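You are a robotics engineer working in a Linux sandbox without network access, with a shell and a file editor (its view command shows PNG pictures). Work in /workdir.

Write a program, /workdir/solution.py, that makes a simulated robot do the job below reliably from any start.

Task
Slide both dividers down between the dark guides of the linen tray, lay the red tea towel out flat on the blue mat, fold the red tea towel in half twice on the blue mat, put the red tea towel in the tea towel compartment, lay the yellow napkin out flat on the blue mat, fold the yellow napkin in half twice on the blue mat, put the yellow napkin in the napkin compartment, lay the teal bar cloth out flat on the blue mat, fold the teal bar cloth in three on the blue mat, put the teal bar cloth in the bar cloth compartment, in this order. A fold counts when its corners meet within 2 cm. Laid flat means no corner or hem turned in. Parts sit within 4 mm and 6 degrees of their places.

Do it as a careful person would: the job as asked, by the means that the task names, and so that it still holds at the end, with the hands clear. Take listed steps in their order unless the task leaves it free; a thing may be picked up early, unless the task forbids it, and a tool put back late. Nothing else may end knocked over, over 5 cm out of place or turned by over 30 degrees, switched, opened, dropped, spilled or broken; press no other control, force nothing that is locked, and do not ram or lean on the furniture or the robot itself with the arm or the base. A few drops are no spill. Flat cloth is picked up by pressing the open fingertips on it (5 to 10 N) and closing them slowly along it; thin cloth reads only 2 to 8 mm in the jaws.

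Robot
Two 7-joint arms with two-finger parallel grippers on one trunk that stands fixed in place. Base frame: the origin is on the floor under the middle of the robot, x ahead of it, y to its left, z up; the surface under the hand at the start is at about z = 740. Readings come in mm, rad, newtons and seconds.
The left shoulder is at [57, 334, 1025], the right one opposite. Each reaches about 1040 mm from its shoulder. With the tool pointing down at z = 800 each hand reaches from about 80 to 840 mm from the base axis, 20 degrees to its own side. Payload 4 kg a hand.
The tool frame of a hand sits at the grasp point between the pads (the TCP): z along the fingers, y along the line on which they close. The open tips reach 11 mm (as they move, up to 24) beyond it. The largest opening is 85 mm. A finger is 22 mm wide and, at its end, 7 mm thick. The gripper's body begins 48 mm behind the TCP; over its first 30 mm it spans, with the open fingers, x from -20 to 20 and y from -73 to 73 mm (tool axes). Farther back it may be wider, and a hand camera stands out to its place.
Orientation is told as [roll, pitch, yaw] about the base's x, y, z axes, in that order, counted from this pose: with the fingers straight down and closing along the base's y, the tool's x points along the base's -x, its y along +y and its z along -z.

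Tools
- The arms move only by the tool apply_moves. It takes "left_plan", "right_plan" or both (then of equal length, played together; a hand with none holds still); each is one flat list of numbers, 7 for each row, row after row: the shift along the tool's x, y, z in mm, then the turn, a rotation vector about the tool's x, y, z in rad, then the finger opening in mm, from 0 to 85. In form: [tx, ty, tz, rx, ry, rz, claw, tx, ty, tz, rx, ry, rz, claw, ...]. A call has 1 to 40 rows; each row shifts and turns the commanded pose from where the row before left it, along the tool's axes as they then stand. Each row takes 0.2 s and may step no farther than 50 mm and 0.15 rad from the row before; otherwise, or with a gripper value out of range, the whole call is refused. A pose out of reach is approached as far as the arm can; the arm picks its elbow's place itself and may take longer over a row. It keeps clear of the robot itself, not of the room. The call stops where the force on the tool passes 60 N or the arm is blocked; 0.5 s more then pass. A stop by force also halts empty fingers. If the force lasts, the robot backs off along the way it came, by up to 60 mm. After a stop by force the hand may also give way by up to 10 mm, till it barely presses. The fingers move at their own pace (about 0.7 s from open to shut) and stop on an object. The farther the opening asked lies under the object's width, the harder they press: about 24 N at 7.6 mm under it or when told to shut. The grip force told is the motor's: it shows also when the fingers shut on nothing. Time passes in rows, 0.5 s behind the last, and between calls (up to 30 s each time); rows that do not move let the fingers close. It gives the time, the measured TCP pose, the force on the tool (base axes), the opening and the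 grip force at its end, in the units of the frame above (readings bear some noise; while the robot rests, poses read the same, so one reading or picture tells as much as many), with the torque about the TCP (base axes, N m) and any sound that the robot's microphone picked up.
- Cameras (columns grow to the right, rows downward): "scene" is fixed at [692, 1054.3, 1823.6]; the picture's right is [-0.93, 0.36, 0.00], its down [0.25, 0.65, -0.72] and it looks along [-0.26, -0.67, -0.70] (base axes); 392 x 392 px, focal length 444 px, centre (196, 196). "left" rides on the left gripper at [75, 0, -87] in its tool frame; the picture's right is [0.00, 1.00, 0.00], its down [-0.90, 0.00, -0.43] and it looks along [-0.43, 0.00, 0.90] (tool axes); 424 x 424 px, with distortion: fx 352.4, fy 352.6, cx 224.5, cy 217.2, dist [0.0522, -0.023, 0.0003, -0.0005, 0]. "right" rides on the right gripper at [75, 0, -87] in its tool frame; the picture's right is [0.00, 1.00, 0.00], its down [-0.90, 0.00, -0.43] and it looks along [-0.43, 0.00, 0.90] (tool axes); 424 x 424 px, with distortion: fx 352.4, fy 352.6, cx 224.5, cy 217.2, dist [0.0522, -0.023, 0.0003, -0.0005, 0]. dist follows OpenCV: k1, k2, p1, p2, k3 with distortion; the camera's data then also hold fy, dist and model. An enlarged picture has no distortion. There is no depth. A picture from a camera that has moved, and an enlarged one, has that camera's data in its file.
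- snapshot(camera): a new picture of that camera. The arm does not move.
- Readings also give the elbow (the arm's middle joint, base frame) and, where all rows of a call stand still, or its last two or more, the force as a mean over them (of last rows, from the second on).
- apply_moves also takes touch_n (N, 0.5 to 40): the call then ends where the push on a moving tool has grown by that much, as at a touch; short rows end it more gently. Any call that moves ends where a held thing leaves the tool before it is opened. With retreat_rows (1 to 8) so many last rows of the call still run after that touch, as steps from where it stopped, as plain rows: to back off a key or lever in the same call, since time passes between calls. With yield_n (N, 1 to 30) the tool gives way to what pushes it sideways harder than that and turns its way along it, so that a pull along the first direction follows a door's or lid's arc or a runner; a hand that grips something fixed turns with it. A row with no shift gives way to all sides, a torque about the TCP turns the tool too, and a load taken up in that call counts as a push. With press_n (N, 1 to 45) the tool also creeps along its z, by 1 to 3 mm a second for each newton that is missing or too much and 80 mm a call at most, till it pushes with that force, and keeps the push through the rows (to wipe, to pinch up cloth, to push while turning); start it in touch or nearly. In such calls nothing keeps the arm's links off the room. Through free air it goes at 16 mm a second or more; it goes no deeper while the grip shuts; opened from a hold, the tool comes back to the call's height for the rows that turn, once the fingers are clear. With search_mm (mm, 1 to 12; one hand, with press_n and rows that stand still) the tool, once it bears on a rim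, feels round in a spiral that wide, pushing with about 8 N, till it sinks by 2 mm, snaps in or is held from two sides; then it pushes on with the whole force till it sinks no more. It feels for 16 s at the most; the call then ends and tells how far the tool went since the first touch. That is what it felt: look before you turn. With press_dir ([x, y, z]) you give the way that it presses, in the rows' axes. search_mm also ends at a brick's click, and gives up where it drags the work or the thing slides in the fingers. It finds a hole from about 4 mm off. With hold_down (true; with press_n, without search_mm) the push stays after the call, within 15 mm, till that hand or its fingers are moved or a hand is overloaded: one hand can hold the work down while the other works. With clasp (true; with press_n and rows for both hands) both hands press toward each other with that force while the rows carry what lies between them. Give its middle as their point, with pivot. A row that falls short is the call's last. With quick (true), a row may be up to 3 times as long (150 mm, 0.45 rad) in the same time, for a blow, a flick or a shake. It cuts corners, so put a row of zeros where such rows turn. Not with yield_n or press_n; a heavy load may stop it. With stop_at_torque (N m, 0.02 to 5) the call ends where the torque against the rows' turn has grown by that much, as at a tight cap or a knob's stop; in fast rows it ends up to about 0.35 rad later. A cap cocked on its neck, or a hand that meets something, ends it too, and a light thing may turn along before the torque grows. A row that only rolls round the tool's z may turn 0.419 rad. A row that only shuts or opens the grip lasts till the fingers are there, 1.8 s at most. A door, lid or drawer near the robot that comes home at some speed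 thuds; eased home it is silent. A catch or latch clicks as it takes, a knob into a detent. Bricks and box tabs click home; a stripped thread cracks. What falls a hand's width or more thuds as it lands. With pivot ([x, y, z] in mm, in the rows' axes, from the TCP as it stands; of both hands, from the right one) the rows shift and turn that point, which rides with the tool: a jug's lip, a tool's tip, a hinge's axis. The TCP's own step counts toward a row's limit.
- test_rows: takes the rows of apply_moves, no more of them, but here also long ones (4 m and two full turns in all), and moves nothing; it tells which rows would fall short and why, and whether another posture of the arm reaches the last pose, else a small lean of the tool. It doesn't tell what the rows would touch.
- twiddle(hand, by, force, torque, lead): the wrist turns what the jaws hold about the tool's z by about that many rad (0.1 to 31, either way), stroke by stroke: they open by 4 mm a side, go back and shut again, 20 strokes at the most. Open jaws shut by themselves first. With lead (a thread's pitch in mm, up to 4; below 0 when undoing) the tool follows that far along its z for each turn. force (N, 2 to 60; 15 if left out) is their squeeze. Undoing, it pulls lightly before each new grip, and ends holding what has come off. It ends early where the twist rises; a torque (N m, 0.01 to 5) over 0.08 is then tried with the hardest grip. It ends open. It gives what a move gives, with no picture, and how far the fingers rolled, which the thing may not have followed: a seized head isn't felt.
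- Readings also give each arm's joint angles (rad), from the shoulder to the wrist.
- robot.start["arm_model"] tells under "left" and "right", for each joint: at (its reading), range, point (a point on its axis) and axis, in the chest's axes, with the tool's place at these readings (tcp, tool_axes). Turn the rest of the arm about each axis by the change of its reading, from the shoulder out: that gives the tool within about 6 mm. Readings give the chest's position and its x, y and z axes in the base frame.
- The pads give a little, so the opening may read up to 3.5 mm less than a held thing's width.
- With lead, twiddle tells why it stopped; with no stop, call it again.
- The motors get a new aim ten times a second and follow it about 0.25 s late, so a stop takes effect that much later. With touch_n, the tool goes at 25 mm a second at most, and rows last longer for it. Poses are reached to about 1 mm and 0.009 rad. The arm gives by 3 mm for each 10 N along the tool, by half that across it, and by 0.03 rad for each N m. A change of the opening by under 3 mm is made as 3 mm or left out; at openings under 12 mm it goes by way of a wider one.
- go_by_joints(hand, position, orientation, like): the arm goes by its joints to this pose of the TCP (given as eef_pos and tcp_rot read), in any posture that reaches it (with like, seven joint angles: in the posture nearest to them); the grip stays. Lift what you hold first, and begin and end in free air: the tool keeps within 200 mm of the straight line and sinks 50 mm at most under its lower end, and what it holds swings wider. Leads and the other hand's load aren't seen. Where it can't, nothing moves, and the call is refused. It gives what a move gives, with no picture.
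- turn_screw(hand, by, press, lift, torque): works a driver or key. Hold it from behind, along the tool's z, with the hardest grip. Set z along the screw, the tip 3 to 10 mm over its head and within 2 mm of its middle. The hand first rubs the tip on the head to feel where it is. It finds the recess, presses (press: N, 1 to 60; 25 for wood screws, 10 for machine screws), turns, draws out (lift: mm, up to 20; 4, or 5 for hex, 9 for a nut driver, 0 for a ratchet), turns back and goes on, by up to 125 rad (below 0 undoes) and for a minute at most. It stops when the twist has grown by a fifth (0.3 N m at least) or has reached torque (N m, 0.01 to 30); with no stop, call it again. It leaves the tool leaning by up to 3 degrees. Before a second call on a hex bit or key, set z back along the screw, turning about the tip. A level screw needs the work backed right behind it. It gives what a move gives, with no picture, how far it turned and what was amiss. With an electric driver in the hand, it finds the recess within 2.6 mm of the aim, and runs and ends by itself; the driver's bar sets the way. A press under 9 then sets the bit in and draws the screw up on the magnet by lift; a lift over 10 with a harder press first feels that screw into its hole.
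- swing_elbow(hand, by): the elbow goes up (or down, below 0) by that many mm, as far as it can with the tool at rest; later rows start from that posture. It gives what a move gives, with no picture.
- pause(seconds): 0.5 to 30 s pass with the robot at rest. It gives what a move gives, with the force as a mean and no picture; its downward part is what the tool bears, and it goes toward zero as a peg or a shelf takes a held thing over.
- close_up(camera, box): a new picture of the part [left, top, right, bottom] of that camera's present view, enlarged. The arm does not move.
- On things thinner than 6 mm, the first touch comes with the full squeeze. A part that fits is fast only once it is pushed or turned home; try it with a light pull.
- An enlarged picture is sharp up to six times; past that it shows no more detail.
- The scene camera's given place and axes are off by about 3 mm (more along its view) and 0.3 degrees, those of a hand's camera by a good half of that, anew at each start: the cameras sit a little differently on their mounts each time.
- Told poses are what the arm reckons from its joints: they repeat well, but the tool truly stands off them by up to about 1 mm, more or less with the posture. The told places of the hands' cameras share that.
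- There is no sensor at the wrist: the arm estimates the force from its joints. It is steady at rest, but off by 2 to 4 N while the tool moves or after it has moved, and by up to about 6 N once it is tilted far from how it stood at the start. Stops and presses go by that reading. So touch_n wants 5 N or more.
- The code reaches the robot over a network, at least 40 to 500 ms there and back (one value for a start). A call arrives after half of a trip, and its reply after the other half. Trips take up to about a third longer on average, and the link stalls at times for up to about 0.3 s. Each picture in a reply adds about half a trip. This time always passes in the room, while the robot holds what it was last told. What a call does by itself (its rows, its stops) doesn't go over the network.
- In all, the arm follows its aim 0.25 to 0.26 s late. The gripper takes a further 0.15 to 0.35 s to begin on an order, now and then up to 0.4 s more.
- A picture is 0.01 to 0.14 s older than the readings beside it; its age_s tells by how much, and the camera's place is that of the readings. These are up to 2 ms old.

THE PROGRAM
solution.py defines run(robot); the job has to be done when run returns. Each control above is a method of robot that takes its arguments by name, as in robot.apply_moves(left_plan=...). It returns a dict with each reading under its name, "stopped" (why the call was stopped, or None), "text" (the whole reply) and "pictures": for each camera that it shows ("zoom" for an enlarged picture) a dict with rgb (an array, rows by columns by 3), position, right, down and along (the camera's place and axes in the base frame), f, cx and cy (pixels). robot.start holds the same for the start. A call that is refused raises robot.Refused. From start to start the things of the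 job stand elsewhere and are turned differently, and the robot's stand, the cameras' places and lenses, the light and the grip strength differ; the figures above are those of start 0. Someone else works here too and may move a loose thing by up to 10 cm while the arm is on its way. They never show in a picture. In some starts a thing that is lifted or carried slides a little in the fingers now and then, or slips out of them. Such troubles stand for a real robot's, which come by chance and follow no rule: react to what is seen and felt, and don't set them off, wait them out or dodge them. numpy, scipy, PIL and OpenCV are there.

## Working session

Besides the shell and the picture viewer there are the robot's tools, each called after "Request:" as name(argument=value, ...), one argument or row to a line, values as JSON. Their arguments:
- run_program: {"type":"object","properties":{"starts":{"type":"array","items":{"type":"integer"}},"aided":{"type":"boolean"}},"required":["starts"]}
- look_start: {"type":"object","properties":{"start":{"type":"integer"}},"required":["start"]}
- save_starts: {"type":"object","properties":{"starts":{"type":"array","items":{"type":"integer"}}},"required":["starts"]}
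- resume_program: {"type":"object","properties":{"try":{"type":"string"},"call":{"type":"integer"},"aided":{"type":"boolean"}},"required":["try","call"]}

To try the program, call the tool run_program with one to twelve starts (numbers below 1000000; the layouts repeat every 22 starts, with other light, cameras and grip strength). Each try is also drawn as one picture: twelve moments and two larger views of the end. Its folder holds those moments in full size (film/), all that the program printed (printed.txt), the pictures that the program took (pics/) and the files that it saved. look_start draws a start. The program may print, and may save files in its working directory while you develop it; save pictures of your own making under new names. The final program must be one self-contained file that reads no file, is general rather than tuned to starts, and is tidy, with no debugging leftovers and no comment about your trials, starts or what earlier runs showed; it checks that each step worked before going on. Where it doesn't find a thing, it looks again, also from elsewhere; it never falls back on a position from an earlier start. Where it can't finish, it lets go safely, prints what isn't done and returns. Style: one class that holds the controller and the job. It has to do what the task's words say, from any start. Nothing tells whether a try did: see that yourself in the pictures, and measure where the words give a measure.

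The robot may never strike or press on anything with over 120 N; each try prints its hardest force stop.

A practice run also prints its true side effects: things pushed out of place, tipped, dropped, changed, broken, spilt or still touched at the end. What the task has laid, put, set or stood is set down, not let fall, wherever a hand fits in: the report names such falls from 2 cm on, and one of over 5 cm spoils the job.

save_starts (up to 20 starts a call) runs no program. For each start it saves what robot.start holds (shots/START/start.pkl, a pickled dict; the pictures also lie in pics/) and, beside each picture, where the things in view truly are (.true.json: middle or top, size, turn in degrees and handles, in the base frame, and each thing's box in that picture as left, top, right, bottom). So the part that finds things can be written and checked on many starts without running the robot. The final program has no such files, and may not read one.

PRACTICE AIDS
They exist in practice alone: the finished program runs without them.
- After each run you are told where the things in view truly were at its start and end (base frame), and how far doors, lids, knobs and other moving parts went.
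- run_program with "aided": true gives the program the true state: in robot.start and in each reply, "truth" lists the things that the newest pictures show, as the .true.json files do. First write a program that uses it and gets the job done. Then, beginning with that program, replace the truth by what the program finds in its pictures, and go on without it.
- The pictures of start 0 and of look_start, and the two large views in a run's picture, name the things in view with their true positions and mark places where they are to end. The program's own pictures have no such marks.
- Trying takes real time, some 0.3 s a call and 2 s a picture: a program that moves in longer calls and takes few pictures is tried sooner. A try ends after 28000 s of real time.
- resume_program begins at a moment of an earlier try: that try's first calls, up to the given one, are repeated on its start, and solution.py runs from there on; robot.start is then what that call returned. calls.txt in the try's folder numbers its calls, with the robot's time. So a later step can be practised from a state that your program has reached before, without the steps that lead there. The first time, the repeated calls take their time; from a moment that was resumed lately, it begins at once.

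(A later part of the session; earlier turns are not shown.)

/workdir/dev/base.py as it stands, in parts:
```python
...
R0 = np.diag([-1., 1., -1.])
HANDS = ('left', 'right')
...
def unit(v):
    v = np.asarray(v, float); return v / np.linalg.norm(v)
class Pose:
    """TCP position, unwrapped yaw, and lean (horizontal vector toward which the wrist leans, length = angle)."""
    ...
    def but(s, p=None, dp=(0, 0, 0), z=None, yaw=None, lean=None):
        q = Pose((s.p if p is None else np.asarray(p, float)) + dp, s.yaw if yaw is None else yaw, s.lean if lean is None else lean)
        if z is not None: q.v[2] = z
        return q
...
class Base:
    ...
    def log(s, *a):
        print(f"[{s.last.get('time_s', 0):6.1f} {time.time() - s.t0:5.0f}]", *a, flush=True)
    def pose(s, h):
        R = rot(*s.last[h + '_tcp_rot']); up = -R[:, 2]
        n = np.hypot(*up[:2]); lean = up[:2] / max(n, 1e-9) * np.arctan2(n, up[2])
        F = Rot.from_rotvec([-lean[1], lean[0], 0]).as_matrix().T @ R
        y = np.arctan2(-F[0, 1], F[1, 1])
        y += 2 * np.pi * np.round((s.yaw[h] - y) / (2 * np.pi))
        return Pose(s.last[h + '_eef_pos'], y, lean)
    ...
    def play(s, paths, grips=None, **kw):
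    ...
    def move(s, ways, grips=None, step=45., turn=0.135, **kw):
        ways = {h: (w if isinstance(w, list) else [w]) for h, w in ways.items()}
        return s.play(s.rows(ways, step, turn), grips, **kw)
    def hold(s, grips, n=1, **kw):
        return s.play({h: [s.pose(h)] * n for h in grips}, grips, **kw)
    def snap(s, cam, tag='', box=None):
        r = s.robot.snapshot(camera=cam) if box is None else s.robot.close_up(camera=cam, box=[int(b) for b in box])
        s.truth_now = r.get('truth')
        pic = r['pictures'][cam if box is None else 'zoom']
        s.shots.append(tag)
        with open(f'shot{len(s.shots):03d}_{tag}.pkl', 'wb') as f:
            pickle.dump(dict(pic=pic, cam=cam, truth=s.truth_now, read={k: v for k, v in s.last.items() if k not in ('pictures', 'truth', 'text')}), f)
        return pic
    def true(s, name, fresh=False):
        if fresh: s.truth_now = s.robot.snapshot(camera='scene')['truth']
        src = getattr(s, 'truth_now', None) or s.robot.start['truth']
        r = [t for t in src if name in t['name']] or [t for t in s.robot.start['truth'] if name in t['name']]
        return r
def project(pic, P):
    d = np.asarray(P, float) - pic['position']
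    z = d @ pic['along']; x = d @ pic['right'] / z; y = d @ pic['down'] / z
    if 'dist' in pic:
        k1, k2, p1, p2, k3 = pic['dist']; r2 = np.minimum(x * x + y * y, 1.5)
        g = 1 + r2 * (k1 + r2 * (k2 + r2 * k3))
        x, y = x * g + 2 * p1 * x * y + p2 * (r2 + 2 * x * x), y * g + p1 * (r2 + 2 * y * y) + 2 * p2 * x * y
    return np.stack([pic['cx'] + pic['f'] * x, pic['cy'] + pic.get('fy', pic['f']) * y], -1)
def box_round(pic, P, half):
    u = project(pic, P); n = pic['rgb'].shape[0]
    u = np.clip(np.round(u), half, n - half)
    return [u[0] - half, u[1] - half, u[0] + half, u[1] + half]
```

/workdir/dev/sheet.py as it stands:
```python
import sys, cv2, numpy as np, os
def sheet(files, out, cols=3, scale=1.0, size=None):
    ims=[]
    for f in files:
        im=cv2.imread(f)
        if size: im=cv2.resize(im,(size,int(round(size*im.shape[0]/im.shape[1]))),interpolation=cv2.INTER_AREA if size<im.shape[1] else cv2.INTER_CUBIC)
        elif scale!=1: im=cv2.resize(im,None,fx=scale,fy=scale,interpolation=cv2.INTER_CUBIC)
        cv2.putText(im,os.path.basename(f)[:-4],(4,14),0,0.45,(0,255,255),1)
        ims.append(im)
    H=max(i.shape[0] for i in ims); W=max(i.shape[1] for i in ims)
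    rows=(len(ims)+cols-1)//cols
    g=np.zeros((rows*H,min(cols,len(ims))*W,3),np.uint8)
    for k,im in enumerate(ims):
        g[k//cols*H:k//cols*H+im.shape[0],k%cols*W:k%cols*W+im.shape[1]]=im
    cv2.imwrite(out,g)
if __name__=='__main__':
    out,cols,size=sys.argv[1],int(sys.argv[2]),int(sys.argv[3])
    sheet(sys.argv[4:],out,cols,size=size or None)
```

Request:
run_program(
  starts=[0,1,2,6,10,17],
  aided=true,
)

```text
start 0: the program ran to its end; ended at 24 s after 20 calls; force stops 0; side effects: none; picture: runs/004_start0/film.png
truly, at the start (base frame, mm): bamboo divider middle [712.0, -68.0, 766.0], turned -89.0 degrees; bamboo divider middle [762.0, -68.0, 766.0], turned -89.0 degrees; red tea towel middle [656.0, 425.0, 757.0], its own corners [[727.0, 494.0, 741.0], [773.0, 451.0, 748.0], [735.0, 358.0, 741.0], [574.0, 442.0, 745.0]], 23% lying open; blue mat top [440.0, 10.0, 742.0], turned -90.0 degrees; tea towel compartment top [676.0, -410.0, 748.0], turned -90.0 degrees; yellow napkin middle [392.0, 437.0, 756.0], its own corners [[359.0, 529.0, 741.0], [352.0, 403.0, 742.0], [441.0, 320.0, 741.0], [436.0, 550.0, 741.0]], 37% lying open; napkin compartment top [495.0, -410.0, 748.0], turned -90.0 degrees; teal bar cloth middle [699.0, 153.0, 764.0], its own corners [[766.0, 145.0, 744.0], [678.0, 99.0, 745.0], [760.0, 135.0, 763.0], [671.0, 265.0, 743.0]], 26% lying open; bar cloth compartment top [344.0, -410.0, 748.0], turned -90.0 degrees; bamboo linen tray middle [525.0, -410.0, 764.0], turned -90.0 degrees; divider rest middle [737.0, -68.0, 750.0], turned -89.0 degrees
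truly, at the end (base frame, mm): bamboo divider middle [712.0, -68.0, 766.0], turned -89.0 degrees; bamboo divider middle [762.0, -68.0, 766.0], turned -89.0 degrees; red tea towel middle [656.0, 425.0, 757.0], its own corners [[727.0, 494.0, 741.0], [773.0, 451.0, 748.0], [735.0, 358.0, 741.0], [574.0, 442.0, 745.0]], 23% lying open; blue mat top [440.0, 10.0, 742.0], turned -90.0 degrees; tea towel compartment top [676.0, -410.0, 748.0], turned -90.0 degrees; yellow napkin middle [392.0, 437.0, 756.0], its own corners [[359.0, 529.0, 741.0], [352.0, 403.0, 742.0], [441.0, 320.0, 741.0], [436.0, 550.0, 741.0]], 37% lying open; napkin compartment top [495.0, -410.0, 748.0], turned -90.0 degrees; teal bar cloth middle [699.0, 153.0, 764.0], its own corners [[766.0, 145.0, 744.0], [678.0, 99.0, 745.0], [760.0, 135.0, 763.0], [671.0, 265.0, 743.0]], 26% lying open; bar cloth compartment top [344.0, -410.0, 748.0], turned -90.0 degrees; divider rest middle [737.0, -68.0, 750.0], turned -89.0 degrees; bamboo linen tray middle [525.0, -410.0, 764.0], turned -90.0 degrees
[   3.1     3] rows 9 {} r: Pose([ 400.4 -559.7 1120.3], -0.503, [0.005 0.002]) w85.1 F[-0.6  0.5 -0.7] l: Pose([ 399.6  559.6 1119.9], 0.500, [-0.002 -0.001]) w85.1 F[-0.3  0.8 -0.7]
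[   6.6     8] rows 9 {} r: Pose([ 398.5 -170.7 1121.4], -0.000, [-0.005  0.002]) w85.1 F[-0.1 -0.8 -1.2] l: Pose([ 400.4  170.5 1119.6], 0.002, [0.005 0.   ]) w85.1 F[-1.9  0.5 -0.8]
[   9.9    13] rows 8 {} l: Pose([ 450.6  499.4 1050. ], 0.500, [-0.004 -0.002]) w85.1 F[-1.9  1.4 -1.8]
[  13.9    16] rows 12 {} r: Pose([ 586.1 -408.1  998.4], -1.569, [ 0.    -0.005]) w85.1 F[-0.1  0.4 -1.2]
[  15.7    18] rows 5 {} r: Pose([ 585.  -520.5  830. ], -1.567, [ 0.002 -0.007]) w85.1 F[ 0.  -0.2  0.9]
[  17.4    21] rows 4 {} r: Pose([ 585.7 -345.1  828.2], -1.574, [-0.004  0.012]) w85.1 F[ 0.4  1.  -1. ]
[  20.3    24] rows 5 {} r: Pose([ 683.5 -219.5  960.8], -1.574, [-0.003 -0.157]) w85.1 F[ 1.2 -0.1 -2.3]
[  23.4    28] rows 12 {} r: Pose([611.2 -68.2 959.2], 0.009, [-0.     0.005]) w85.1 F[-0.1  0.5 -0.9]
[  23.4    29] done

start 1: the program ran to its end; ended at 25 s after 20 calls; force stops 0; side effects: none; picture: runs/004_start1/film.png
truly, at the start (base frame, mm): bamboo divider middle [743.0, -114.0, 766.0], turned -101.0 degrees; bamboo divider middle [792.0, -124.0, 766.0], turned -101.0 degrees; red tea towel middle [656.0, 362.0, 758.0], its own corners [[732.0, 419.0, 741.0], [763.0, 350.0, 741.0], [724.0, 280.0, 741.0], [620.0, 453.0, 742.0]], 23% lying open; blue mat top [490.0, -40.0, 742.0], turned -90.0 degrees; tea towel compartment top [726.0, -460.0, 748.0], turned -90.0 degrees; yellow napkin middle [430.0, 330.0, 755.0], its own corners [[402.0, 426.0, 741.0], [385.0, 292.0, 743.0], [434.0, 267.0, 758.0], [477.0, 432.0, 741.0]], 33% lying open; napkin compartment top [545.0, -460.0, 748.0], turned -90.0 degrees; teal bar cloth middle [764.0, 107.0, 762.0], its own corners [[835.0, 109.0, 744.0], [753.0, 18.0, 746.0], [820.0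, 66.0, 760.0], [694.0, 223.0, 746.0]], 27% lying open; bar cloth compartment top [394.0, -460.0, 748.0], turned -90.0 degrees; divider rest middle [768.0, -119.0, 750.0], turned -101.0 degrees; bamboo linen tray middle [575.0, -460.0, 764.0], turned -90.0 degrees
truly, at the end (base frame, mm): bamboo divider middle [743.0, -114.0, 766.0], turned -101.0 degrees; bamboo divider middle [792.0, -124.0, 766.0], turned -101.0 degrees; red tea towel middle [656.0, 362.0, 758.0], its own corners [[732.0, 419.0, 741.0], [763.0, 350.0, 741.0], [724.0, 280.0, 741.0], [620.0, 453.0, 742.0]], 23% lying open; blue mat top [490.0, -40.0, 742.0], turned -90.0 degrees; tea towel compartment top [726.0, -460.0, 748.0], turned -90.0 degrees; yellow napkin middle [430.0, 330.0, 755.0], its own corners [[402.0, 426.0, 741.0], [385.0, 292.0, 743.0], [434.0, 267.0, 758.0], [477.0, 432.0, 741.0]], 33% lying open; teal bar cloth middle [764.0, 107.0, 762.0], its own corners [[835.0, 109.0, 744.0], [753.0, 18.0, 746.0], [820.0, 66.0, 760.0], [694.0, 223.0, 746.0]], 27% lying open; divider rest middle [768.0, -119.0, 750.0], turned -101.0 degrees; bamboo linen tray middle [575.0, -460.0, 764.0], turned -90.0 degrees
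[   2.6     2] rows 9 {} r: Pose([ 399.9 -560.4 1120. ], -0.501, [-0.001 -0.002]) w85.0 F[-0.4  0.9 -1.1] l: Pose([ 400.1  560.  1120. ], 0.499, [-0.005  0.002]) w85.0 F[-0.1  0.3  0.6]
[   6.5     7] rows 9 {} r: Pose([ 399.8 -170.  1119.4], 0.004, [-0.     0.005]) w85.0 F[ 1.6  0.1 -1.2] l: Pose([ 400.7  170.6 1119.3], 0.004, [0.003 0.   ]) w85.0 F[0.  0.4 0.8]
[  10.1    12] rows 8 {} l: Pose([ 450.7  498.1 1051. ], 0.492, [-0.002 -0.003]) w85.0 F[-0.2  0.2  1.6]
[  14.0    16] rows 12 {} r: Pose([ 635.2 -459.3  999.4], -1.573, [-0.002 -0.003]) w85.0 F[ 1.4  1.6 -0.9]
[  16.0    19] rows 5 {} r: Pose([ 635.3 -569.9  830.1], -1.573, [-0.002 -0.005]) w85.0 F[ 1.9  0.3 -0.8]
[  18.9    23] rows 4 {} r: Pose([ 634.3 -396.   829.5], -1.571, [0.004 0.002]) w85.0 F[ 1.3  0.4 -0.2]
[  21.2    26] rows 5 {} r: Pose([ 712.9 -263.8  959. ], -1.571, [ 0.003 -0.145]) w85.0 F[ 0.4 -1.3 -2. ]
[  24.6    30] rows 12 {} r: Pose([ 642.3 -114.6  960.3], 0.002, [-0.003 -0.005]) w85.0 F[ 0.  -0.2 -1.3]
[  24.6    31] done

start 2: the program ran to its end; ended at 26 s after 20 calls; force stops 0; side effects: none; picture: runs/004_start2/film.png
truly, at the start (base frame, mm): bamboo divider middle [711.0, -56.0, 766.0], turned -65.0 degrees; bamboo divider middle [757.0, -36.0, 766.0], turned -65.0 degrees; red tea towel middle [654.0, 419.0, 755.0], its own corners [[726.0, 487.0, 741.0], [770.0, 435.0, 741.0], [736.0, 329.0, 741.0], [550.0, 465.0, 743.0]], 25% lying open; blue mat top [440.0, 10.0, 742.0], turned -90.0 degrees; tea towel compartment top [676.0, -410.0, 748.0], turned -90.0 degrees; yellow napkin middle [379.0, 402.0, 758.0], its own corners [[377.0, 485.0, 741.0], [338.0, 364.0, 742.0], [397.0, 299.0, 754.0], [420.0, 491.0, 741.0]], 28% lying open; napkin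 compartment top [495.0, -410.0, 748.0], turned -90.0 degrees; teal bar cloth middle [728.0, 152.0, 765.0], its own corners [[793.0, 160.0, 744.0], [719.0, 97.0, 745.0], [790.0, 155.0, 766.0], [673.0, 250.0, 743.0]], 24% lying open; bar cloth compartment top [344.0, -410.0, 748.0], turned -90.0 degrees; bamboo linen tray middle [525.0, -410.0, 764.0], turned -90.0 degrees; divider rest middle [734.0, -46.0, 750.0], turned -65.0 degrees
truly, at the end (base frame, mm): bamboo divider middle [711.0, -56.0, 766.0], turned -65.0 degrees; bamboo divider middle [757.0, -36.0, 766.0], turned -65.0 degrees; red tea towel middle [654.0, 419.0, 755.0], its own corners [[726.0, 487.0, 741.0], [770.0, 435.0, 741.0], [736.0, 329.0, 741.0], [550.0, 465.0, 743.0]], 25% lying open; blue mat top [440.0, 10.0, 742.0], turned -90.0 degrees; tea towel compartment top [676.0, -410.0, 748.0], turned -90.0 degrees; yellow napkin middle [379.0, 402.0, 758.0], its own corners [[377.0, 485.0, 741.0], [338.0, 364.0, 742.0], [397.0, 299.0, 754.0], [420.0, 491.0, 741.0]], 28% lying open; napkin compartment top [495.0, -410.0, 748.0], turned -90.0 degrees; teal bar cloth middle [728.0, 152.0, 765.0], its own corners [[793.0, 160.0, 744.0], [719.0, 97.0, 745.0], [790.0, 155.0, 766.0], [673.0, 250.0, 743.0]], 24% lying open; bar cloth compartment top [344.0, -410.0, 748.0], turned -90.0 degrees; divider rest middle [734.0, -46.0, 750.0], turned -65.0 degrees; bamboo linen tray middle [525.0, -410.0, 764.0], turned -90.0 degrees
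[   3.2     2] rows 9 {} r: Pose([ 400.7 -559.3 1120.9], -0.496, [-0. -0.]) w85.1 F[-0.7  2.5 -0.6] l: Pose([ 400.   560.2 1119.9], 0.499, [-0.    -0.004]) w85.1 F[-0.6 -0.8  0. ]
[   6.8     7] rows 9 {} r: Pose([ 401.6 -169.7 1118.9], -0.009, [ 0.001 -0.002]) w85.1 F[1.3 0.2 1.2] l: Pose([ 400.1  169.2 1121.3], 0.004, [0.002 0.002]) w85.1 F[-0.3 -0.5  0.4]
[  10.0    11] rows 8 {} l: Pose([ 451.4  501.2 1049.7], 0.495, [-0. -0.]) w85.1 F[-0.5 -1.  -1.9]
[  13.3    14] rows 12 {} r: Pose([ 586.8 -409.7  999.7], -1.567, [0.002 0.005]) w85.1 F[-0.6  0.8 -0.2]
[  16.3    18] rows 5 {} r: Pose([ 585.5 -520.4  831.2], -1.571, [-0.002 -0.005]) w85.1 F[-1.   0.9 -1. ]
[  19.4    21] rows 4 {} r: Pose([ 585.8 -345.8  828.1], -1.571, [-0.002 -0.002]) w85.1 F[-0.2  1.8 -0.6]
[  21.9    25] rows 5 {} r: Pose([ 680.6 -204.7  959.1], -1.571, [ 0.005 -0.14 ]) w85.1 F[ 0.8 -0.6 -0.8]
[  25.5    29] rows 12 {} r: Pose([611.3 -56.6 960.7], 0.003, [-0.002 -0.007]) w85.1 F[-0.7 -0.3 -1.9]
[  25.5    31] done

start 6: the program ran to its end; ended at 17 s after 20 calls; force stops 0; side effects: none; picture: runs/004_start6/film.png
truly, at the start (base frame, mm): bamboo divider middle [695.0, 100.0, 766.0], turned -96.0 degrees; bamboo divider middle [745.0, 95.0, 766.0], turned -96.0 degrees; red tea towel middle [673.0, 631.0, 757.0], its own corners [[758.0, 675.0, 741.0], [796.0, 627.0, 741.0], [730.0, 548.0, 741.0], [534.0, 645.0, 741.0]], 26% lying open; blue mat top [440.0, 210.0, 742.0], turned -90.0 degrees; tea towel compartment top [676.0, -210.0, 748.0], turned -90.0 degrees; yellow napkin middle [354.0, 641.0, 756.0], its own corners [[327.0, 733.0, 741.0], [307.0, 609.0, 742.0], [457.0, 544.0, 741.0], [392.0, 754.0, 743.0]], 37% lying open; napkin compartment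 top [495.0, -210.0, 748.0], turned -90.0 degrees; teal bar cloth middle [753.0, 364.0, 764.0], its own corners [[821.0, 357.0, 744.0], [735.0, 313.0, 745.0], [816.0, 349.0, 772.0], [729.0, 476.0, 743.0]], 26% lying open; bar cloth compartment top [344.0, -210.0, 748.0], turned -90.0 degrees; bamboo linen tray middle [525.0, -210.0, 764.0], turned -90.0 degrees
truly, at the end (base frame, mm): bamboo divider middle [695.0, 100.0, 766.0], turned -96.0 degrees; bamboo divider middle [745.0, 95.0, 766.0], turned -96.0 degrees; red tea towel middle [673.0, 631.0, 757.0], its own corners [[758.0, 675.0, 741.0], [796.0, 627.0, 741.0], [730.0, 548.0, 741.0], [534.0, 645.0, 741.0]], 26% lying open; blue mat top [440.0, 210.0, 742.0], turned -90.0 degrees; tea towel compartment top [676.0, -210.0, 748.0], turned -90.0 degrees; yellow napkin middle [354.0, 641.0, 756.0], its own corners [[327.0, 733.0, 741.0], [307.0, 609.0, 742.0], [457.0, 544.0, 741.0], [392.0, 754.0, 743.0]], 37% lying open; napkin compartment top [495.0, -210.0, 748.0], turned -90.0 degrees; teal bar cloth middle [753.0, 364.0, 764.0], its own corners [[821.0, 357.0, 744.0], [735.0, 313.0, 745.0], [816.0, 349.0, 772.0], [729.0, 476.0, 743.0]], 26% lying open; bar cloth compartment top [344.0, -210.0, 748.0], turned -90.0 degrees; bamboo linen tray middle [525.0, -210.0, 764.0], turned -90.0 degrees
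[   1.4     2] rows 4 {} r: Pose([ 399.3 -559.8 1119.7], -0.496, [-0.003 -0.002]) w85.2 F[-0.5 -1.6 -1.8] l: Pose([ 400.2  559.9 1119.6], 0.499, [-0.005 -0.002]) w85.2 F[0.7 1.1 0.3]
[   5.5     8] rows 9 {} r: Pose([ 401.8 -170.  1119.1], -0.003, [0.005 0.005]) w85.2 F[-0.1 -0.5 -1.1] l: Pose([ 399.5  169.4 1120.3], 0.000, [0.005 0.002]) w85.2 F[1.5 1.5 1. ]
[   9.2    13] rows 8 {} l: Pose([ 450.5  500.  1050.8], 0.499, [-0.005  0.002]) w85.2 F[1.  0.7 0.7]
[  10.9    15] rows 12 {} r: Pose([ 467.6 -185.6 1076.5], -0.562, [-0.002  0.004]) w85.2 F[ 0.6 -0.4 -0.5] right hand out of reach, approached as far as the arm can: row 5 (row 5: joint 6, 7 at its end (1 is at the shoulder); short by 13.0 mm and 0.087 rad)
[  12.1    16] rows 8 {} r: Pose([ 473.8 -195.4 1059.6], -0.619, [-0.005  0.001]) w85.2 F[-0.3 -0.7 -0.8] right hand out of reach, approached as far as the arm can: row 1 (row 1: joint 6, 7 at its end (1 is at the shoulder); short by 18.0 mm and 0.07 rad)
[  13.7    19] rows 8 {} r: Pose([ 474.5 -196.3 1056.6], -0.629, [-0.01  -0.005]) w85.2 F[-0.4  0.1 -0.5] right hand out of reach, approached as far as the arm can: row 1 (row 1: joint 6, 7 at its end (1 is at the shoulder); short by 30.0 mm and 0.105 rad)
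[  15.3    21] rows 8 {} r: Pose([ 474.9 -196.  1055.7], -0.629, [-0.01  -0.005]) w85.2 F[-0.5 -0.3 -0.5] right hand out of reach, approached as far as the arm can: row 1 (row 1: joint 6, 7 at its end (1 is at the shoulder); short by 32.0 mm and 0.122 rad)
[  16.5    23] rows 8 {} r: Pose([ 478.8 -186.6 1051.4], -0.600, [-0.016  0.001]) w85.2 F[ 0.9 -0.6 -0.4] right hand out of reach, approached as far as the arm can: row 1 (row 1: joint 6, 7 at its end (1 is at the shoulder); short by 31.0 mm and 0.052 rad)
[  16.5    24] done

start 10: the program ran to its end; ended at 26 s after 20 calls; force stops 0; side effects: none; picture: runs/004_start10/film.png
truly, at the start (base frame, mm): bamboo divider middle [738.0, -247.0, 766.0], turned -92.0 degrees; bamboo divider middle [788.0, -248.0, 766.0], turned -92.0 degrees; red tea towel middle [638.0, 249.0, 757.0], its own corners [[732.0, 296.0, 741.0], [762.0, 239.0, 745.0], [671.0, 126.0, 741.0], [484.0, 271.0, 745.0]], 26% lying open; blue mat top [490.0, -140.0, 742.0], turned -90.0 degrees; tea towel compartment top [726.0, -560.0, 748.0], turned -90.0 degrees; yellow napkin middle [391.0, 241.0, 755.0], its own corners [[360.0, 334.0, 741.0], [354.0, 203.0, 741.0], [439.0, 118.0, 741.0], [437.0, 353.0, 741.0]], 36% lying open; napkin compartment top [545.0, -560.0, 748.0], turned -90.0 degrees; teal bar cloth middle [782.0, 27.0, 763.0], its own corners [[840.0, 48.0, 743.0], [773.0, -30.0, 743.0], [847.0, 23.0, 754.0], [742.0, 139.0, 746.0]], 26% lying open; bar cloth compartment top [394.0, -560.0, 748.0], turned -90.0 degrees; divider rest middle [763.0, -247.0, 750.0], turned -92.0 degrees; bamboo linen tray middle [575.0, -560.0, 764.0], turned -90.0 degrees
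truly, at the end (base frame, mm): bamboo divider middle [738.0, -247.0, 766.0], turned -92.0 degrees; bamboo divider middle [788.0, -248.0, 766.0], turned -92.0 degrees; red tea towel middle [638.0, 249.0, 757.0], its own corners [[732.0, 296.0, 741.0], [762.0, 239.0, 745.0], [671.0, 126.0, 741.0], [484.0, 271.0, 745.0]], 26% lying open; blue mat top [490.0, -140.0, 742.0], turned -90.0 degrees; tea towel compartment top [726.0, -560.0, 748.0], turned -90.0 degrees; yellow napkin middle [391.0, 241.0, 755.0], its own corners [[360.0, 334.0, 741.0], [354.0, 203.0, 741.0], [439.0, 118.0, 741.0], [437.0, 353.0, 741.0]], 36% lying open; napkin compartment top [545.0, -560.0, 748.0], turned -90.0 degrees; teal bar cloth middle [782.0, 27.0, 763.0], its own corners [[840.0, 48.0, 743.0], [773.0, -30.0, 743.0], [847.0, 23.0, 754.0], [742.0, 139.0, 746.0]], 26% lying open; bar cloth compartment top [394.0, -560.0, 748.0], turned -90.0 degrees; divider rest middle [763.0, -247.0, 750.0], turned -92.0 degrees; bamboo linen tray middle [575.0, -560.0, 764.0], turned -90.0 degrees
[   3.0     3] rows 10 {} r: Pose([ 399.  -560.4 1119.7], -0.499, [-0.003 -0.001]) w85.2 F[ 0.5  1.4 -0.5] l: Pose([ 399.8  560.5 1120.2], 0.497, [ 0.004 -0.   ]) w85.2 F[-0.1  0.7 -0.6]
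[   7.0     8] rows 9 {} r: Pose([ 400.9 -170.2 1119.8], -0.005, [0.005 0.002]) w85.2 F[ 0.1  1.2 -1.1] l: Pose([ 401.   169.3 1119.7], 0.004, [-0. -0.]) w85.2 F[-2.5  1.1 -0.7]
[  10.7    13] rows 8 {} l: Pose([ 451.2  498.5 1050.6], 0.499, [-0.001  0.002]) w85.2 F[-0.2  1.3 -0.7]
[  14.6    16] rows 12 {} r: Pose([ 636.5 -558.4 1000.9], -1.567, [ 0.    -0.003]) w85.2 F[ 0.2  0.6 -0.5]
[  16.8    19] rows 5 {} r: Pose([ 636.3 -669.9  829.3], -1.569, [-0.002 -0.004]) w85.2 F[ 0.5  0.2 -0.2]
[  19.2    22] rows 4 {} r: Pose([ 636.2 -495.2  830.3], -1.571, [0.    0.005]) w85.2 F[-0.5  2.1 -0.3]
[  22.2    25] rows 4 {} r: Pose([ 708.1 -397.9  959.4], -1.574, [-0.005 -0.152]) w85.2 F[-1.8  0.7  0.4]
[  25.6    29] rows 12 {} r: Pose([ 637.8 -247.3  958.9], 0.004, [0.005 0.005]) w85.2 F[-0.5 -0.1  1.1]
[  25.6    31] done

start 17: the program ran to its end; ended at 17 s after 20 calls; force stops 0; side effects: none; picture: runs/004_start17/film.png
truly, at the start (base frame, mm): bamboo divider middle [712.0, -191.0, 766.0], turned -100.0 degrees; bamboo divider middle [762.0, -200.0, 766.0], turned -100.0 degrees; red tea towel middle [695.0, 307.0, 759.0], its own corners [[778.0, 350.0, 741.0], [807.0, 301.0, 741.0], [755.0, 240.0, 741.0], [577.0, 350.0, 741.0]], 22% lying open; blue mat top [440.0, -90.0, 742.0], turned -90.0 degrees; tea towel compartment top [676.0, -510.0, 748.0], turned -90.0 degrees; yellow napkin middle [428.0, 329.0, 755.0], its own corners [[378.0, 406.0, 741.0], [394.0, 280.0, 742.0], [505.0, 212.0, 742.0], [450.0, 450.0, 742.0]], 37% lying open; napkin compartment top [495.0, -510.0, 748.0], turned -90.0 degrees; teal bar cloth middle [732.0, 77.0, 763.0], its own corners [[790.0, 98.0, 743.0], [723.0, 20.0, 743.0], [797.0, 73.0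, 754.0], [692.0, 189.0, 746.0]], 26% lying open; bar cloth compartment top [344.0, -510.0, 748.0], turned -90.0 degrees; bamboo linen tray middle [525.0, -510.0, 764.0], turned -90.0 degrees
truly, at the end (base frame, mm): bamboo divider middle [712.0, -191.0, 766.0], turned -100.0 degrees; bamboo divider middle [762.0, -200.0, 766.0], turned -100.0 degrees; red tea towel middle [695.0, 307.0, 759.0], its own corners [[778.0, 350.0, 741.0], [807.0, 301.0, 741.0], [755.0, 240.0, 741.0], [577.0, 350.0, 741.0]], 22% lying open; blue mat top [440.0, -90.0, 742.0], turned -90.0 degrees; tea towel compartment top [676.0, -510.0, 748.0], turned -90.0 degrees; yellow napkin middle [428.0, 329.0, 755.0], its own corners [[378.0, 406.0, 741.0], [394.0, 280.0, 742.0], [505.0, 212.0, 742.0], [450.0, 450.0, 742.0]], 37% lying open; teal bar cloth middle [732.0, 77.0, 763.0], its own corners [[790.0, 98.0, 743.0], [723.0, 20.0, 743.0], [797.0, 73.0, 754.0], [692.0, 189.0, 746.0]], 26% lying open; bar cloth compartment top [344.0, -510.0, 748.0], turned -90.0 degrees; divider rest middle [737.0, -196.0, 750.0], turned -100.0 degrees; bamboo linen tray middle [525.0, -510.0, 764.0], turned -90.0 degrees
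[   2.7     3] rows 10 {} r: Pose([ 399.7 -560.1 1119.8], -0.497, [-0.001  0.003]) w85.2 F[ 2.6 -0.9  2.1] l: Pose([ 399.7  560.3 1119.4], 0.501, [-0.     0.004]) w85.2 F[ 0.7 -1.1  1. ]
[   6.5     7] rows 9 {} r: Pose([ 400.3 -169.1 1120.4], -0.004, [-0.    -0.004]) w85.2 F[1.2 0.3 2.3] l: Pose([ 399.7  169.2 1118.2], 0.000, [-0.002 -0.007]) w85.2 F[ 0.1  1.7 -0.1]
[   8.9    11] rows 8 {} l: Pose([ 450.6  500.5 1048.8], 0.496, [0.002 0.007]) w85.2 F[ 0.5 -0.9 -1.1]
[  11.2    14] rows 12 {} r: Pose([ 519.9 -390.3 1043. ], -1.011, [-0.003 -0.002]) w85.2 F[-0.2 -0.8  2. ] right hand out of reach, approached as far as the arm can: row 8 (row 8: joint 6, 7 at its end (1 is at the shoulder); short by 8.0 mm and 0.035 rad)
[  12.4    16] rows 8 {} r: Pose([ 530.2 -433.9 1002.3], -1.105, [-0.004 -0.002]) w85.2 F[ 1.4 -0.4  1.1] right hand out of reach, approached as far as the arm can: row 2 (row 2: joint 6, 7 at its end (1 is at the shoulder); short by 19.0 mm and 0.035 rad)
[  13.4    18] rows 5 {} r: Pose([ 530.5 -434.8  997.4], -1.114, [-0.007 -0.001]) w85.2 F[ 1.4 -0.6  1.3] right hand out of reach, approached as far as the arm can: row 1 (row 1: joint 6, 7 at its end (1 is at the shoulder); short by 32.0 mm and 0.087 rad)
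[  14.4    20] rows 5 {} r: Pose([ 530.5 -434.8  997.4], -1.113, [-0.005 -0.   ]) w85.2 F[ 1.4 -0.6  1.5] right hand out of reach, approached as far as the arm can: row 1 (row 1: joint 6, 7 at its end (1 is at the shoulder); short by 36.0 mm and 0.087 rad)
[  16.9    23] rows 9 {} r: Pose([ 613.6 -191.   958.7], -0.005, [-0.003  0.003]) w85.2 F[ 0.3 -2.5  1.3]
[  16.9    24] done
```

```bash
cd /workdir; ls runs; for d in runs/*; do echo $d; stat -c '%y' $d/solution.py $d/printed.txt $d/film.png; tail -1 $d/printed.txt | cut -c1-100; done; cat runs/*start1/printed.txt
```

```text
003_start0
004_start0
004_start1
004_start10
004_start17
004_start2
004_start6
runs/003_start0
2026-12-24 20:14:28.699523471 +0000
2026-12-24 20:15:32.233836964 +0000
1970-01-01 00:00:00.000000000 +0000
[{'name': 'bamboo divider', 'centre': [712.0, -68.0, 766.0], 'size': [277.0, 6.0, 40.0], 'yaw': -89.
runs/004_start0
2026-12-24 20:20:34.571418652 +0000
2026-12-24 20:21:04.609418862 +0000
1970-01-01 00:00:00.000000000 +0000
[  23.4    29] done
runs/004_start1
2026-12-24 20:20:33.749882337 +0000
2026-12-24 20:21:05.408606873 +0000
1970-01-01 00:00:00.000000000 +0000
[  24.6    31] done
runs/004_start10
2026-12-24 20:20:48.084802088 +0000
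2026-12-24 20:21:19.549045593 +0000
1970-01-01 00:00:00.000000000 +0000
[  25.6    31] done
runs/004_start17
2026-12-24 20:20:55.105638220 +0000
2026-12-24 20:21:19.961490108 +0000
1970-01-01 00:00:00.000000000 +0000
[  16.9    24] done
runs/004_start2
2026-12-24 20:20:32.754110194 +0000
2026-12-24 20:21:03.988539036 +0000
1970-01-01 00:00:00.000000000 +0000
[  25.5    31] done
runs/004_start6
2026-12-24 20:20:36.385291254 +0000
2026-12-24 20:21:01.444022835 +0000
1970-01-01 00:00:00.000000000 +0000
[  16.5    24] done
[   2.6     2] rows 9 {} r: Pose([ 399.9 -560.4 1120. ], -0.501, [-0.001 -0.002]) w85.0 F[-0.4  0.9 -1.1] l: Pose([ 400.1  560.  1120. ], 0.499, [-0.005  0.002]) w85.0 F[-0.1  0.3  0.6]
[   6.5     7] rows 9 {} r: Pose([ 399.8 -170.  1119.4], 0.004, [-0.     0.005]) w85.0 F[ 1.6  0.1 -1.2] l: Pose([ 400.7  170.6 1119.3], 0.004, [0.003 0.   ]) w85.0 F[0.  0.4 0.8]
[  10.1    12] rows 8 {} l: Pose([ 450.7  498.1 1051. ], 0.492, [-0.002 -0.003]) w85.0 F[-0.2  0.2  1.6]
[  14.0    16] rows 12 {} r: Pose([ 635.2 -459.3  999.4], -1.573, [-0.002 -0.003]) w85.0 F[ 1.4  1.6 -0.9]
[  16.0    19] rows 5 {} r: Pose([ 635.3 -569.9  830.1], -1.573, [-0.002 -0.005]) w85.0 F[ 1.9  0.3 -0.8]
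[  18.9    23] rows 4 {} r: Pose([ 634.3 -396.   829.5], -1.571, [0.004 0.002]) w85.0 F[ 1.3  0.4 -0.2]
[  21.2    26] rows 5 {} r: Pose([ 712.9 -263.8  959. ], -1.571, [ 0.003 -0.145]) w85.0 F[ 0.4 -1.3 -2. ]
[  24.6    30] rows 12 {} r: Pose([ 642.3 -114.6  960.3], 0.002, [-0.003 -0.005]) w85.0 F[ 0.  -0.2 -1.3]
[  24.6    31] done
```

```bash
cd /workdir; python3 -c "
import pickle
for s in range(22):
    d=pickle.load(open(f'shots/{s}/start.pkl','rb'))
    print(s,d['left_joint angles'],d['left_tcp_rot'],d['right_joint angles'],d['right_tcp_rot'])
"; python3 dev/sheet.py dev/v.png 4 0 runs/004_start0/pics/0[0-9][1-9]*.png runs/004_start0/pics/0[1-9]0*.png
```

```text
0 [-0.67, 0.428, -1.176, 1.456, 0.394, 1.517, 2.648] [0.0, -0.002, 0.0] [-0.223, 0.559, -0.881, 1.419, 0.431, 1.365, 2.471] [0.0, -0.002, 0.002]
1 [-0.122, 0.353, -0.435, 1.548, 0.152, 1.272, 2.808] [0.0, 0.0, 0.002] [-0.19, 0.539, -0.862, 1.339, 0.405, 1.443, 2.491] [0.0, 0.0, 0.0]
2 [-0.236, 0.461, -0.693, 1.567, 0.307, 1.222, 2.63] [-0.001, -0.002, 0.0] [-0.147, 0.318, -0.77, 1.538, 0.223, 1.377, 2.503] [0.0, 0.0, 0.002]
3 [0.168, 0.36, -0.499, 1.395, 0.168, 1.431, 2.477] [-0.002, 0.0, 0.002] [-0.459, 0.578, -1.073, 1.583, 0.522, 1.297, 2.45] [0.0, 0.0, 0.002]
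4 [0.223, 0.372, -0.452, 1.368, 0.161, 1.44, 2.471] [0.002, 0.003, 0.0] [-0.602, 0.609, -1.344, 1.485, 0.593, 1.508, 2.41] [0.0, -0.003, 0.002]
5 [-0.206, 0.515, -0.744, 1.527, 0.358, 1.241, 2.552] [-0.002, 0.0, 0.0] [-0.52, 0.585, -1.185, 1.536, 0.548, 1.391, 2.436] [-0.002, -0.002, 0.002]
6 [-0.232, 0.361, 0.487, 1.457, -0.171, 1.365, -2.412] [0.0, 0.0, 0.0] [0.239, 0.503, 0.96, 1.333, -0.407, 1.508, -2.457] [0.0, 0.0, 0.0]
7 [-0.01, 0.323, -0.625, 1.529, 0.19, 1.349, 2.508] [-0.002, -0.002, 0.002] [-0.52, 0.522, -1.19, 1.393, 0.482, 1.541, 2.508] [0.0, -0.002, 0.0]
8 [-0.291, 0.391, -0.688, 1.529, 0.253, 1.312, 2.716] [0.0, -0.002, 0.002] [-0.469, 0.415, 0.436, 1.367, -0.175, 1.396, -2.238] [0.0, -0.002, 0.0]
9 [-0.208, 0.377, -0.62, 1.417, 0.215, 1.414, 2.73] [-0.004, -0.002, 0.0] [-0.063, 0.525, -0.689, 1.325, 0.33, 1.405, 2.529] [0.0, -0.002, 0.002]
10 [0.075, 0.319, -0.536, 1.478, 0.162, 1.386, 2.522] [-0.002, -0.002, 0.002] [-0.67, 0.677, -1.428, 1.587, 0.674, 1.47, 2.342] [0.0, 0.0, 0.0]
11 [-0.237, 0.401, -0.675, 1.456, 0.253, 1.372, 2.693] [0.0, 0.0, 0.0] [0.171, 0.41, -0.538, 1.45, 0.211, 1.34, 2.421] [0.0, 0.0, 0.0]
12 [-0.241, 0.401, -0.681, 1.45, 0.253, 1.379, 2.693] [0.0, 0.0, 0.0] [-0.052, 0.565, -0.712, 1.349, 0.365, 1.36, 2.485] [0.002, 0.0, 0.002]
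13 [0.11, 0.574, -0.518, 1.318, 0.281, 1.321, 2.512] [0.0, 0.0, 0.002] [-0.648, 0.546, -1.332, 1.436, 0.525, 1.56, 2.494] [0.003, 0.0, 0.0]
14 [0.052, 0.304, -0.531, 1.522, 0.155, 1.358, 2.548] [0.0, 0.0, 0.0] [-0.305, 0.546, -0.967, 1.417, 0.449, 1.408, 2.478] [0.0, 0.0, 0.001]
15 [0.192, 0.363, -0.478, 1.379, 0.166, 1.44, 2.477] [0.0, 0.0, 0.0] [-0.457, 0.316, -1.086, 1.562, 0.283, 1.433, 2.494] [0.0, -0.002, -0.002]
16 [-0.777, 0.539, -1.346, 1.604, 0.529, 1.426, 2.524] [-0.003, 0.0, 0.003] [0.047, 0.583, -0.606, 1.346, 0.33, 1.314, 2.485] [0.0, 0.0, 0.002]
17 [0.106, 0.309, -0.506, 1.388, 0.15, 1.484, 2.534] [0.002, 0.0, 0.0] [-0.843, 0.422, 0.003, 1.443, -0.002, 1.276, -2.295] [0.0, 0.0, 0.0]
18 [0.099, 0.346, -0.539, 1.475, 0.182, 1.372, 2.492] [0.002, 0.0, 0.002] [-0.407, 0.562, -1.028, 1.545, 0.492, 1.314, 2.464] [0.0, 0.0, 0.001]
19 [0.611, 0.583, 1.038, 1.478, -0.506, 1.368, -2.686] [0.0, 0.0, 0.002] [-0.002, 0.555, -0.635, 1.347, 0.326, 1.346, 2.508] [-0.002, 0.002, 0.002]
20 [0.496, 0.475, 0.813, 1.459, -0.347, 1.354, -2.806] [0.0, -0.002, 0.0] [-0.15, 0.539, -0.796, 1.361, 0.38, 1.398, 2.501] [0.0, 0.0, -0.002]
21 [2.318, -0.808, 1.398, 1.635, 0.796, 1.651, 2.225] [0.0, 0.0, 0.002] [0.059, 0.578, -0.635, 1.236, 0.332, 1.431, 2.482] [0.002, 0.0, 0.0]
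```

View /workdir/dev/v.png

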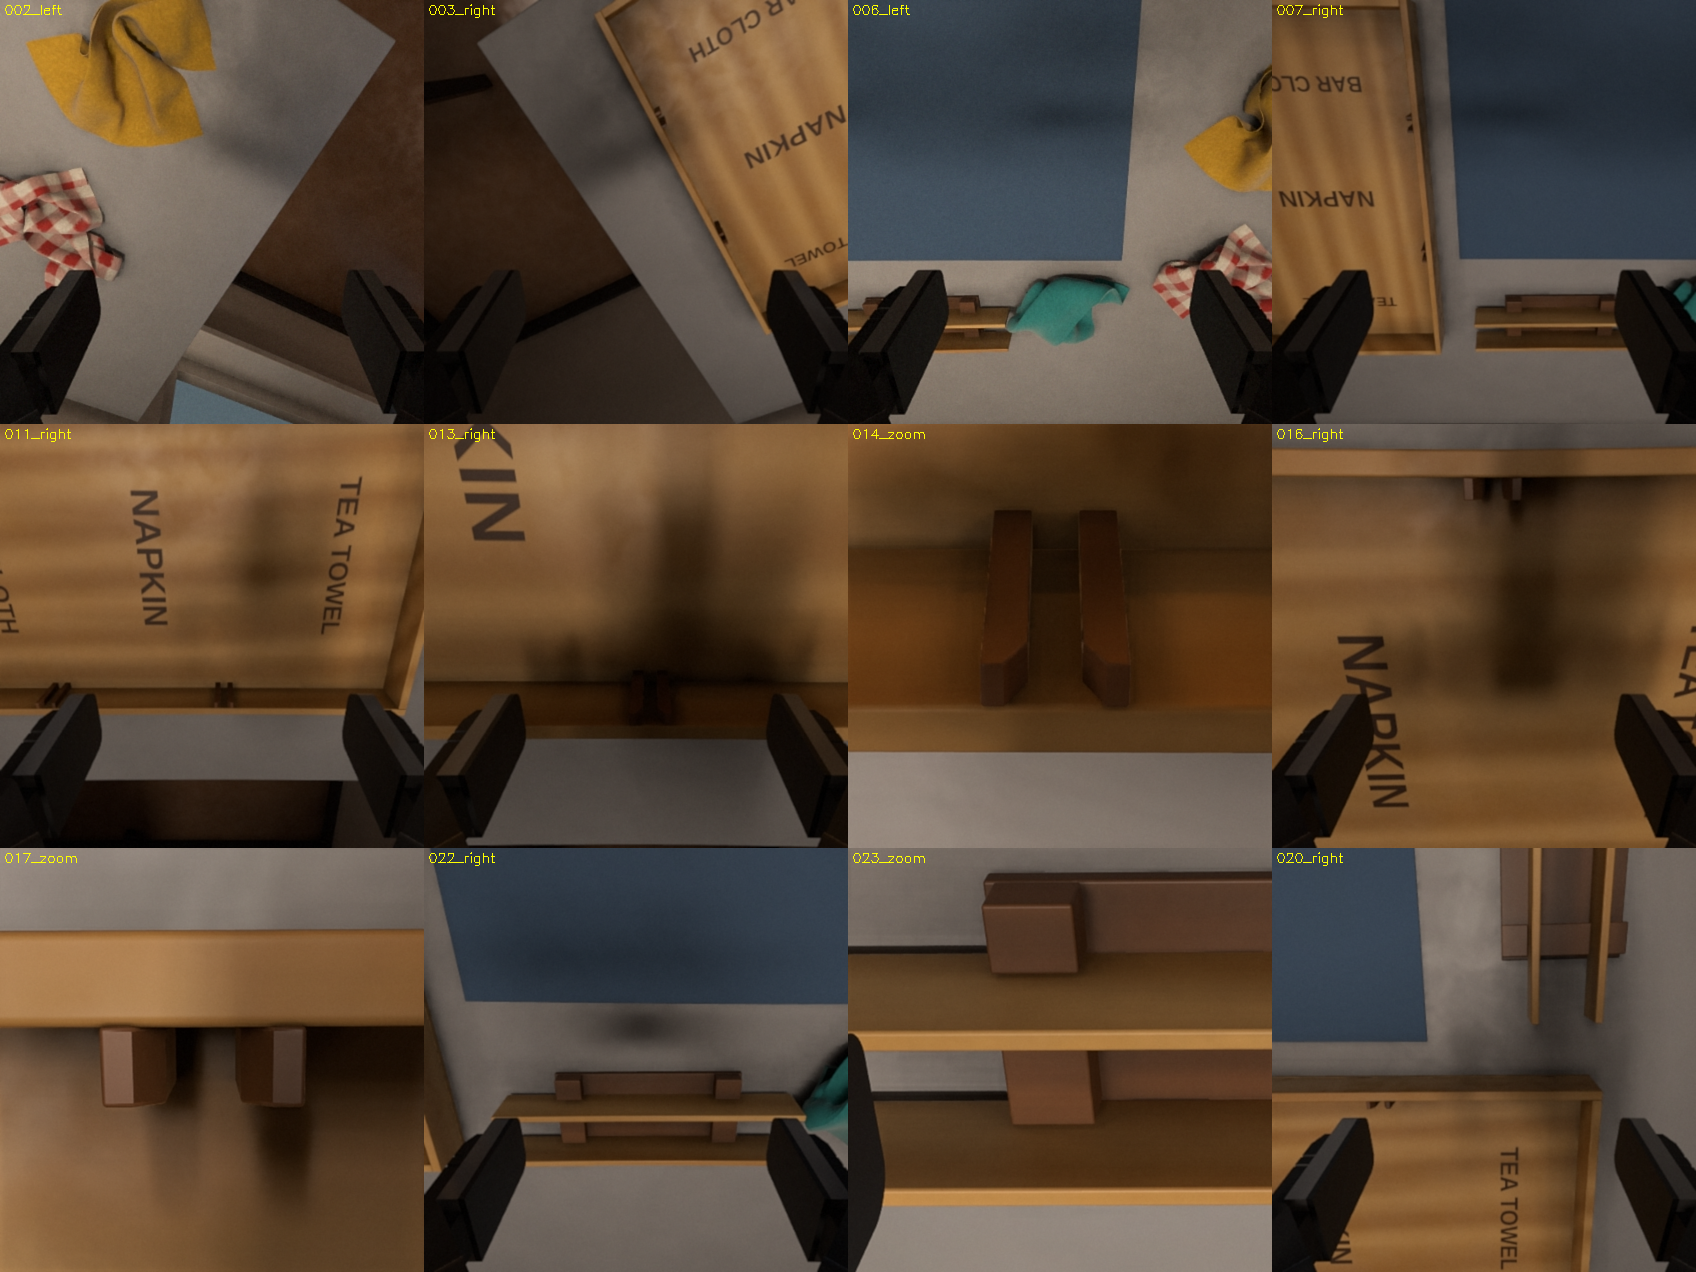

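```bash
cd /workdir; python3 - <<'EOF'
import re
s=open('dev/base.py').read()
s=s.replace('''        print(f"[{s.last.get('time_s', 0):6.1f} {time.time() - s.t0:5.0f}]", *a, flush=True)''','''        with open('log.txt', 'a') as f: print(f"[{s.last.get('time_s', 0):6.1f} {time.time() - s.t0:5.0f}]", *a, file=f)''')
s=s.replace('''    def hold(s, grips''','''    def posture(s, h, pose, like):
        rpy = Rot.from_matrix(pose.R @ R0.T).as_euler('xyz')
        s.last = s.robot.go_by_joints(hand=h, position=[float(x) for x in pose.p], orientation=[float(x) for x in rpy], like=like)
        s.yaw[h] = pose.yaw
        s.log('posture', h, s.pose(h), s.last[h + '_joint angles'], s.last['stopped'])
    def hold(s, grips''')
s+='''
def grid(x0, x1, y0, y1, res=1.):
    """Ortho image axes: row = x (down), col = y (right), as the hand camera at yaw 0."""
    return np.meshgrid(np.arange(x0, x1, res), np.arange(y0, y1, res), indexing='ij')
def ortho(pic, X, Y, z=742.):
    u = project(pic, np.stack([X, Y, np.full_like(X, z, dtype=float)], -1)).astype(np.float32) - 0.5
    return cv2.remap(pic['rgb'], u[..., 0], u[..., 1], cv2.INTER_LINEAR)
'''
open('dev/base.py','w').write(s)
EOF
cat > solution.py <<'EOF'
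import sys; sys.path.insert(0, '/workdir/dev')
from base import *
SG = {'left': 1, 'right': -1}
def run(robot):
    c = Base(robot)
    start = int(os.getcwd().split('start')[-1])
    name = ['red', 'yellow', 'teal'][start % 3]
    mat = np.array(c.true('tea towel compartment')[0]['top']) + [-236, 420, -6]
    for h in HANDS:
        sg = SG[h]
        c.posture(h, Pose([440, sg * 330, 1080], sg * 1.5 * np.pi), [0, 0.4, 0, 1.4, 0, 1.35, -1.57])
    cl = c.true(name)[0]; cen = np.array(cl['centre'])
    c.move({'left': Pose([min(cen[0], 700), cen[1] + 20, 1000], 1.5 * np.pi)})
    c.snap('left', 'pile')
    k = {'red': 3, 'yellow': 2, 'teal': 3}[name]
    P = np.array(cl['own_corners'][k]); b = unit((cen - P)[:2])
    yaw = np.arctan2(b[1], b[0]) + np.pi / 2
    yaw = yaw % np.pi + np.pi * 0.75 + (np.pi * 0.25)
    g = P[:2] + b * 18
    c.move({'left': [Pose([*g, 900], yaw), Pose([*g, 778], yaw)]}, {'left': 36})
    c.snap('left', 'before')
    c.move({'left': Pose([*g, 755], yaw)}, touch_n=5)
    q = c.pose('left')
    c.play({'left': [q] * 4}, {'left': [36, 24, 12, 0]}, press_n=7)
    c.snap('left', 'pinched')
    L = {'red': 500, 'yellow': 370, 'teal': 370}[name]
    q = c.pose('left')
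    c.move({'left': q.but(z=840)})
    pic = c.snap('left', 'lifted')
    c.snap('left', 'liftedz', box_round(pic, c.pose('left').p - [0, 0, 15], 90))
    c.move({'left': [Pose([560, g[1] * .5 + 0.5 * (mat[1] + 200), 1000], yaw), Pose([mat[0] - 40, mat[1] + 200, 742 + L], np.pi * 1.5, (-0.3, 0.1))]})
    c.move({'right': Pose([mat[0] - 40, mat[1] - 150, 1000], -1.5 * np.pi, (0, -0.6))})
    c.snap('right', 'hang'); c.log(c.true(name))
    c.move({'right': Pose([mat[0], mat[1] - 500, 1050], -1.5 * np.pi)})
    c.move({'left': [Pose([mat[0], mat[1] + 200 - L * .3, 742 + L * .6], np.pi * 1.5), Pose([mat[0], mat[1] + 200 - L * .85, 780], np.pi * 1.5)]}, step=35)
    c.hold({'left': 50}, 2)
    c.move({'left': [c.pose('left').but(z=900), Pose([mat[0], mat[1] + 130, 1120], np.pi * 1.5)]}, {'left': 85})
    c.move({'right': Pose([mat[0], mat[1] - 130, 1120], -1.5 * np.pi)})
    c.snap('left', 'laid'); c.snap('right', 'laid'); c.log(c.true(name))
EOF
```

```text
(no output)
```

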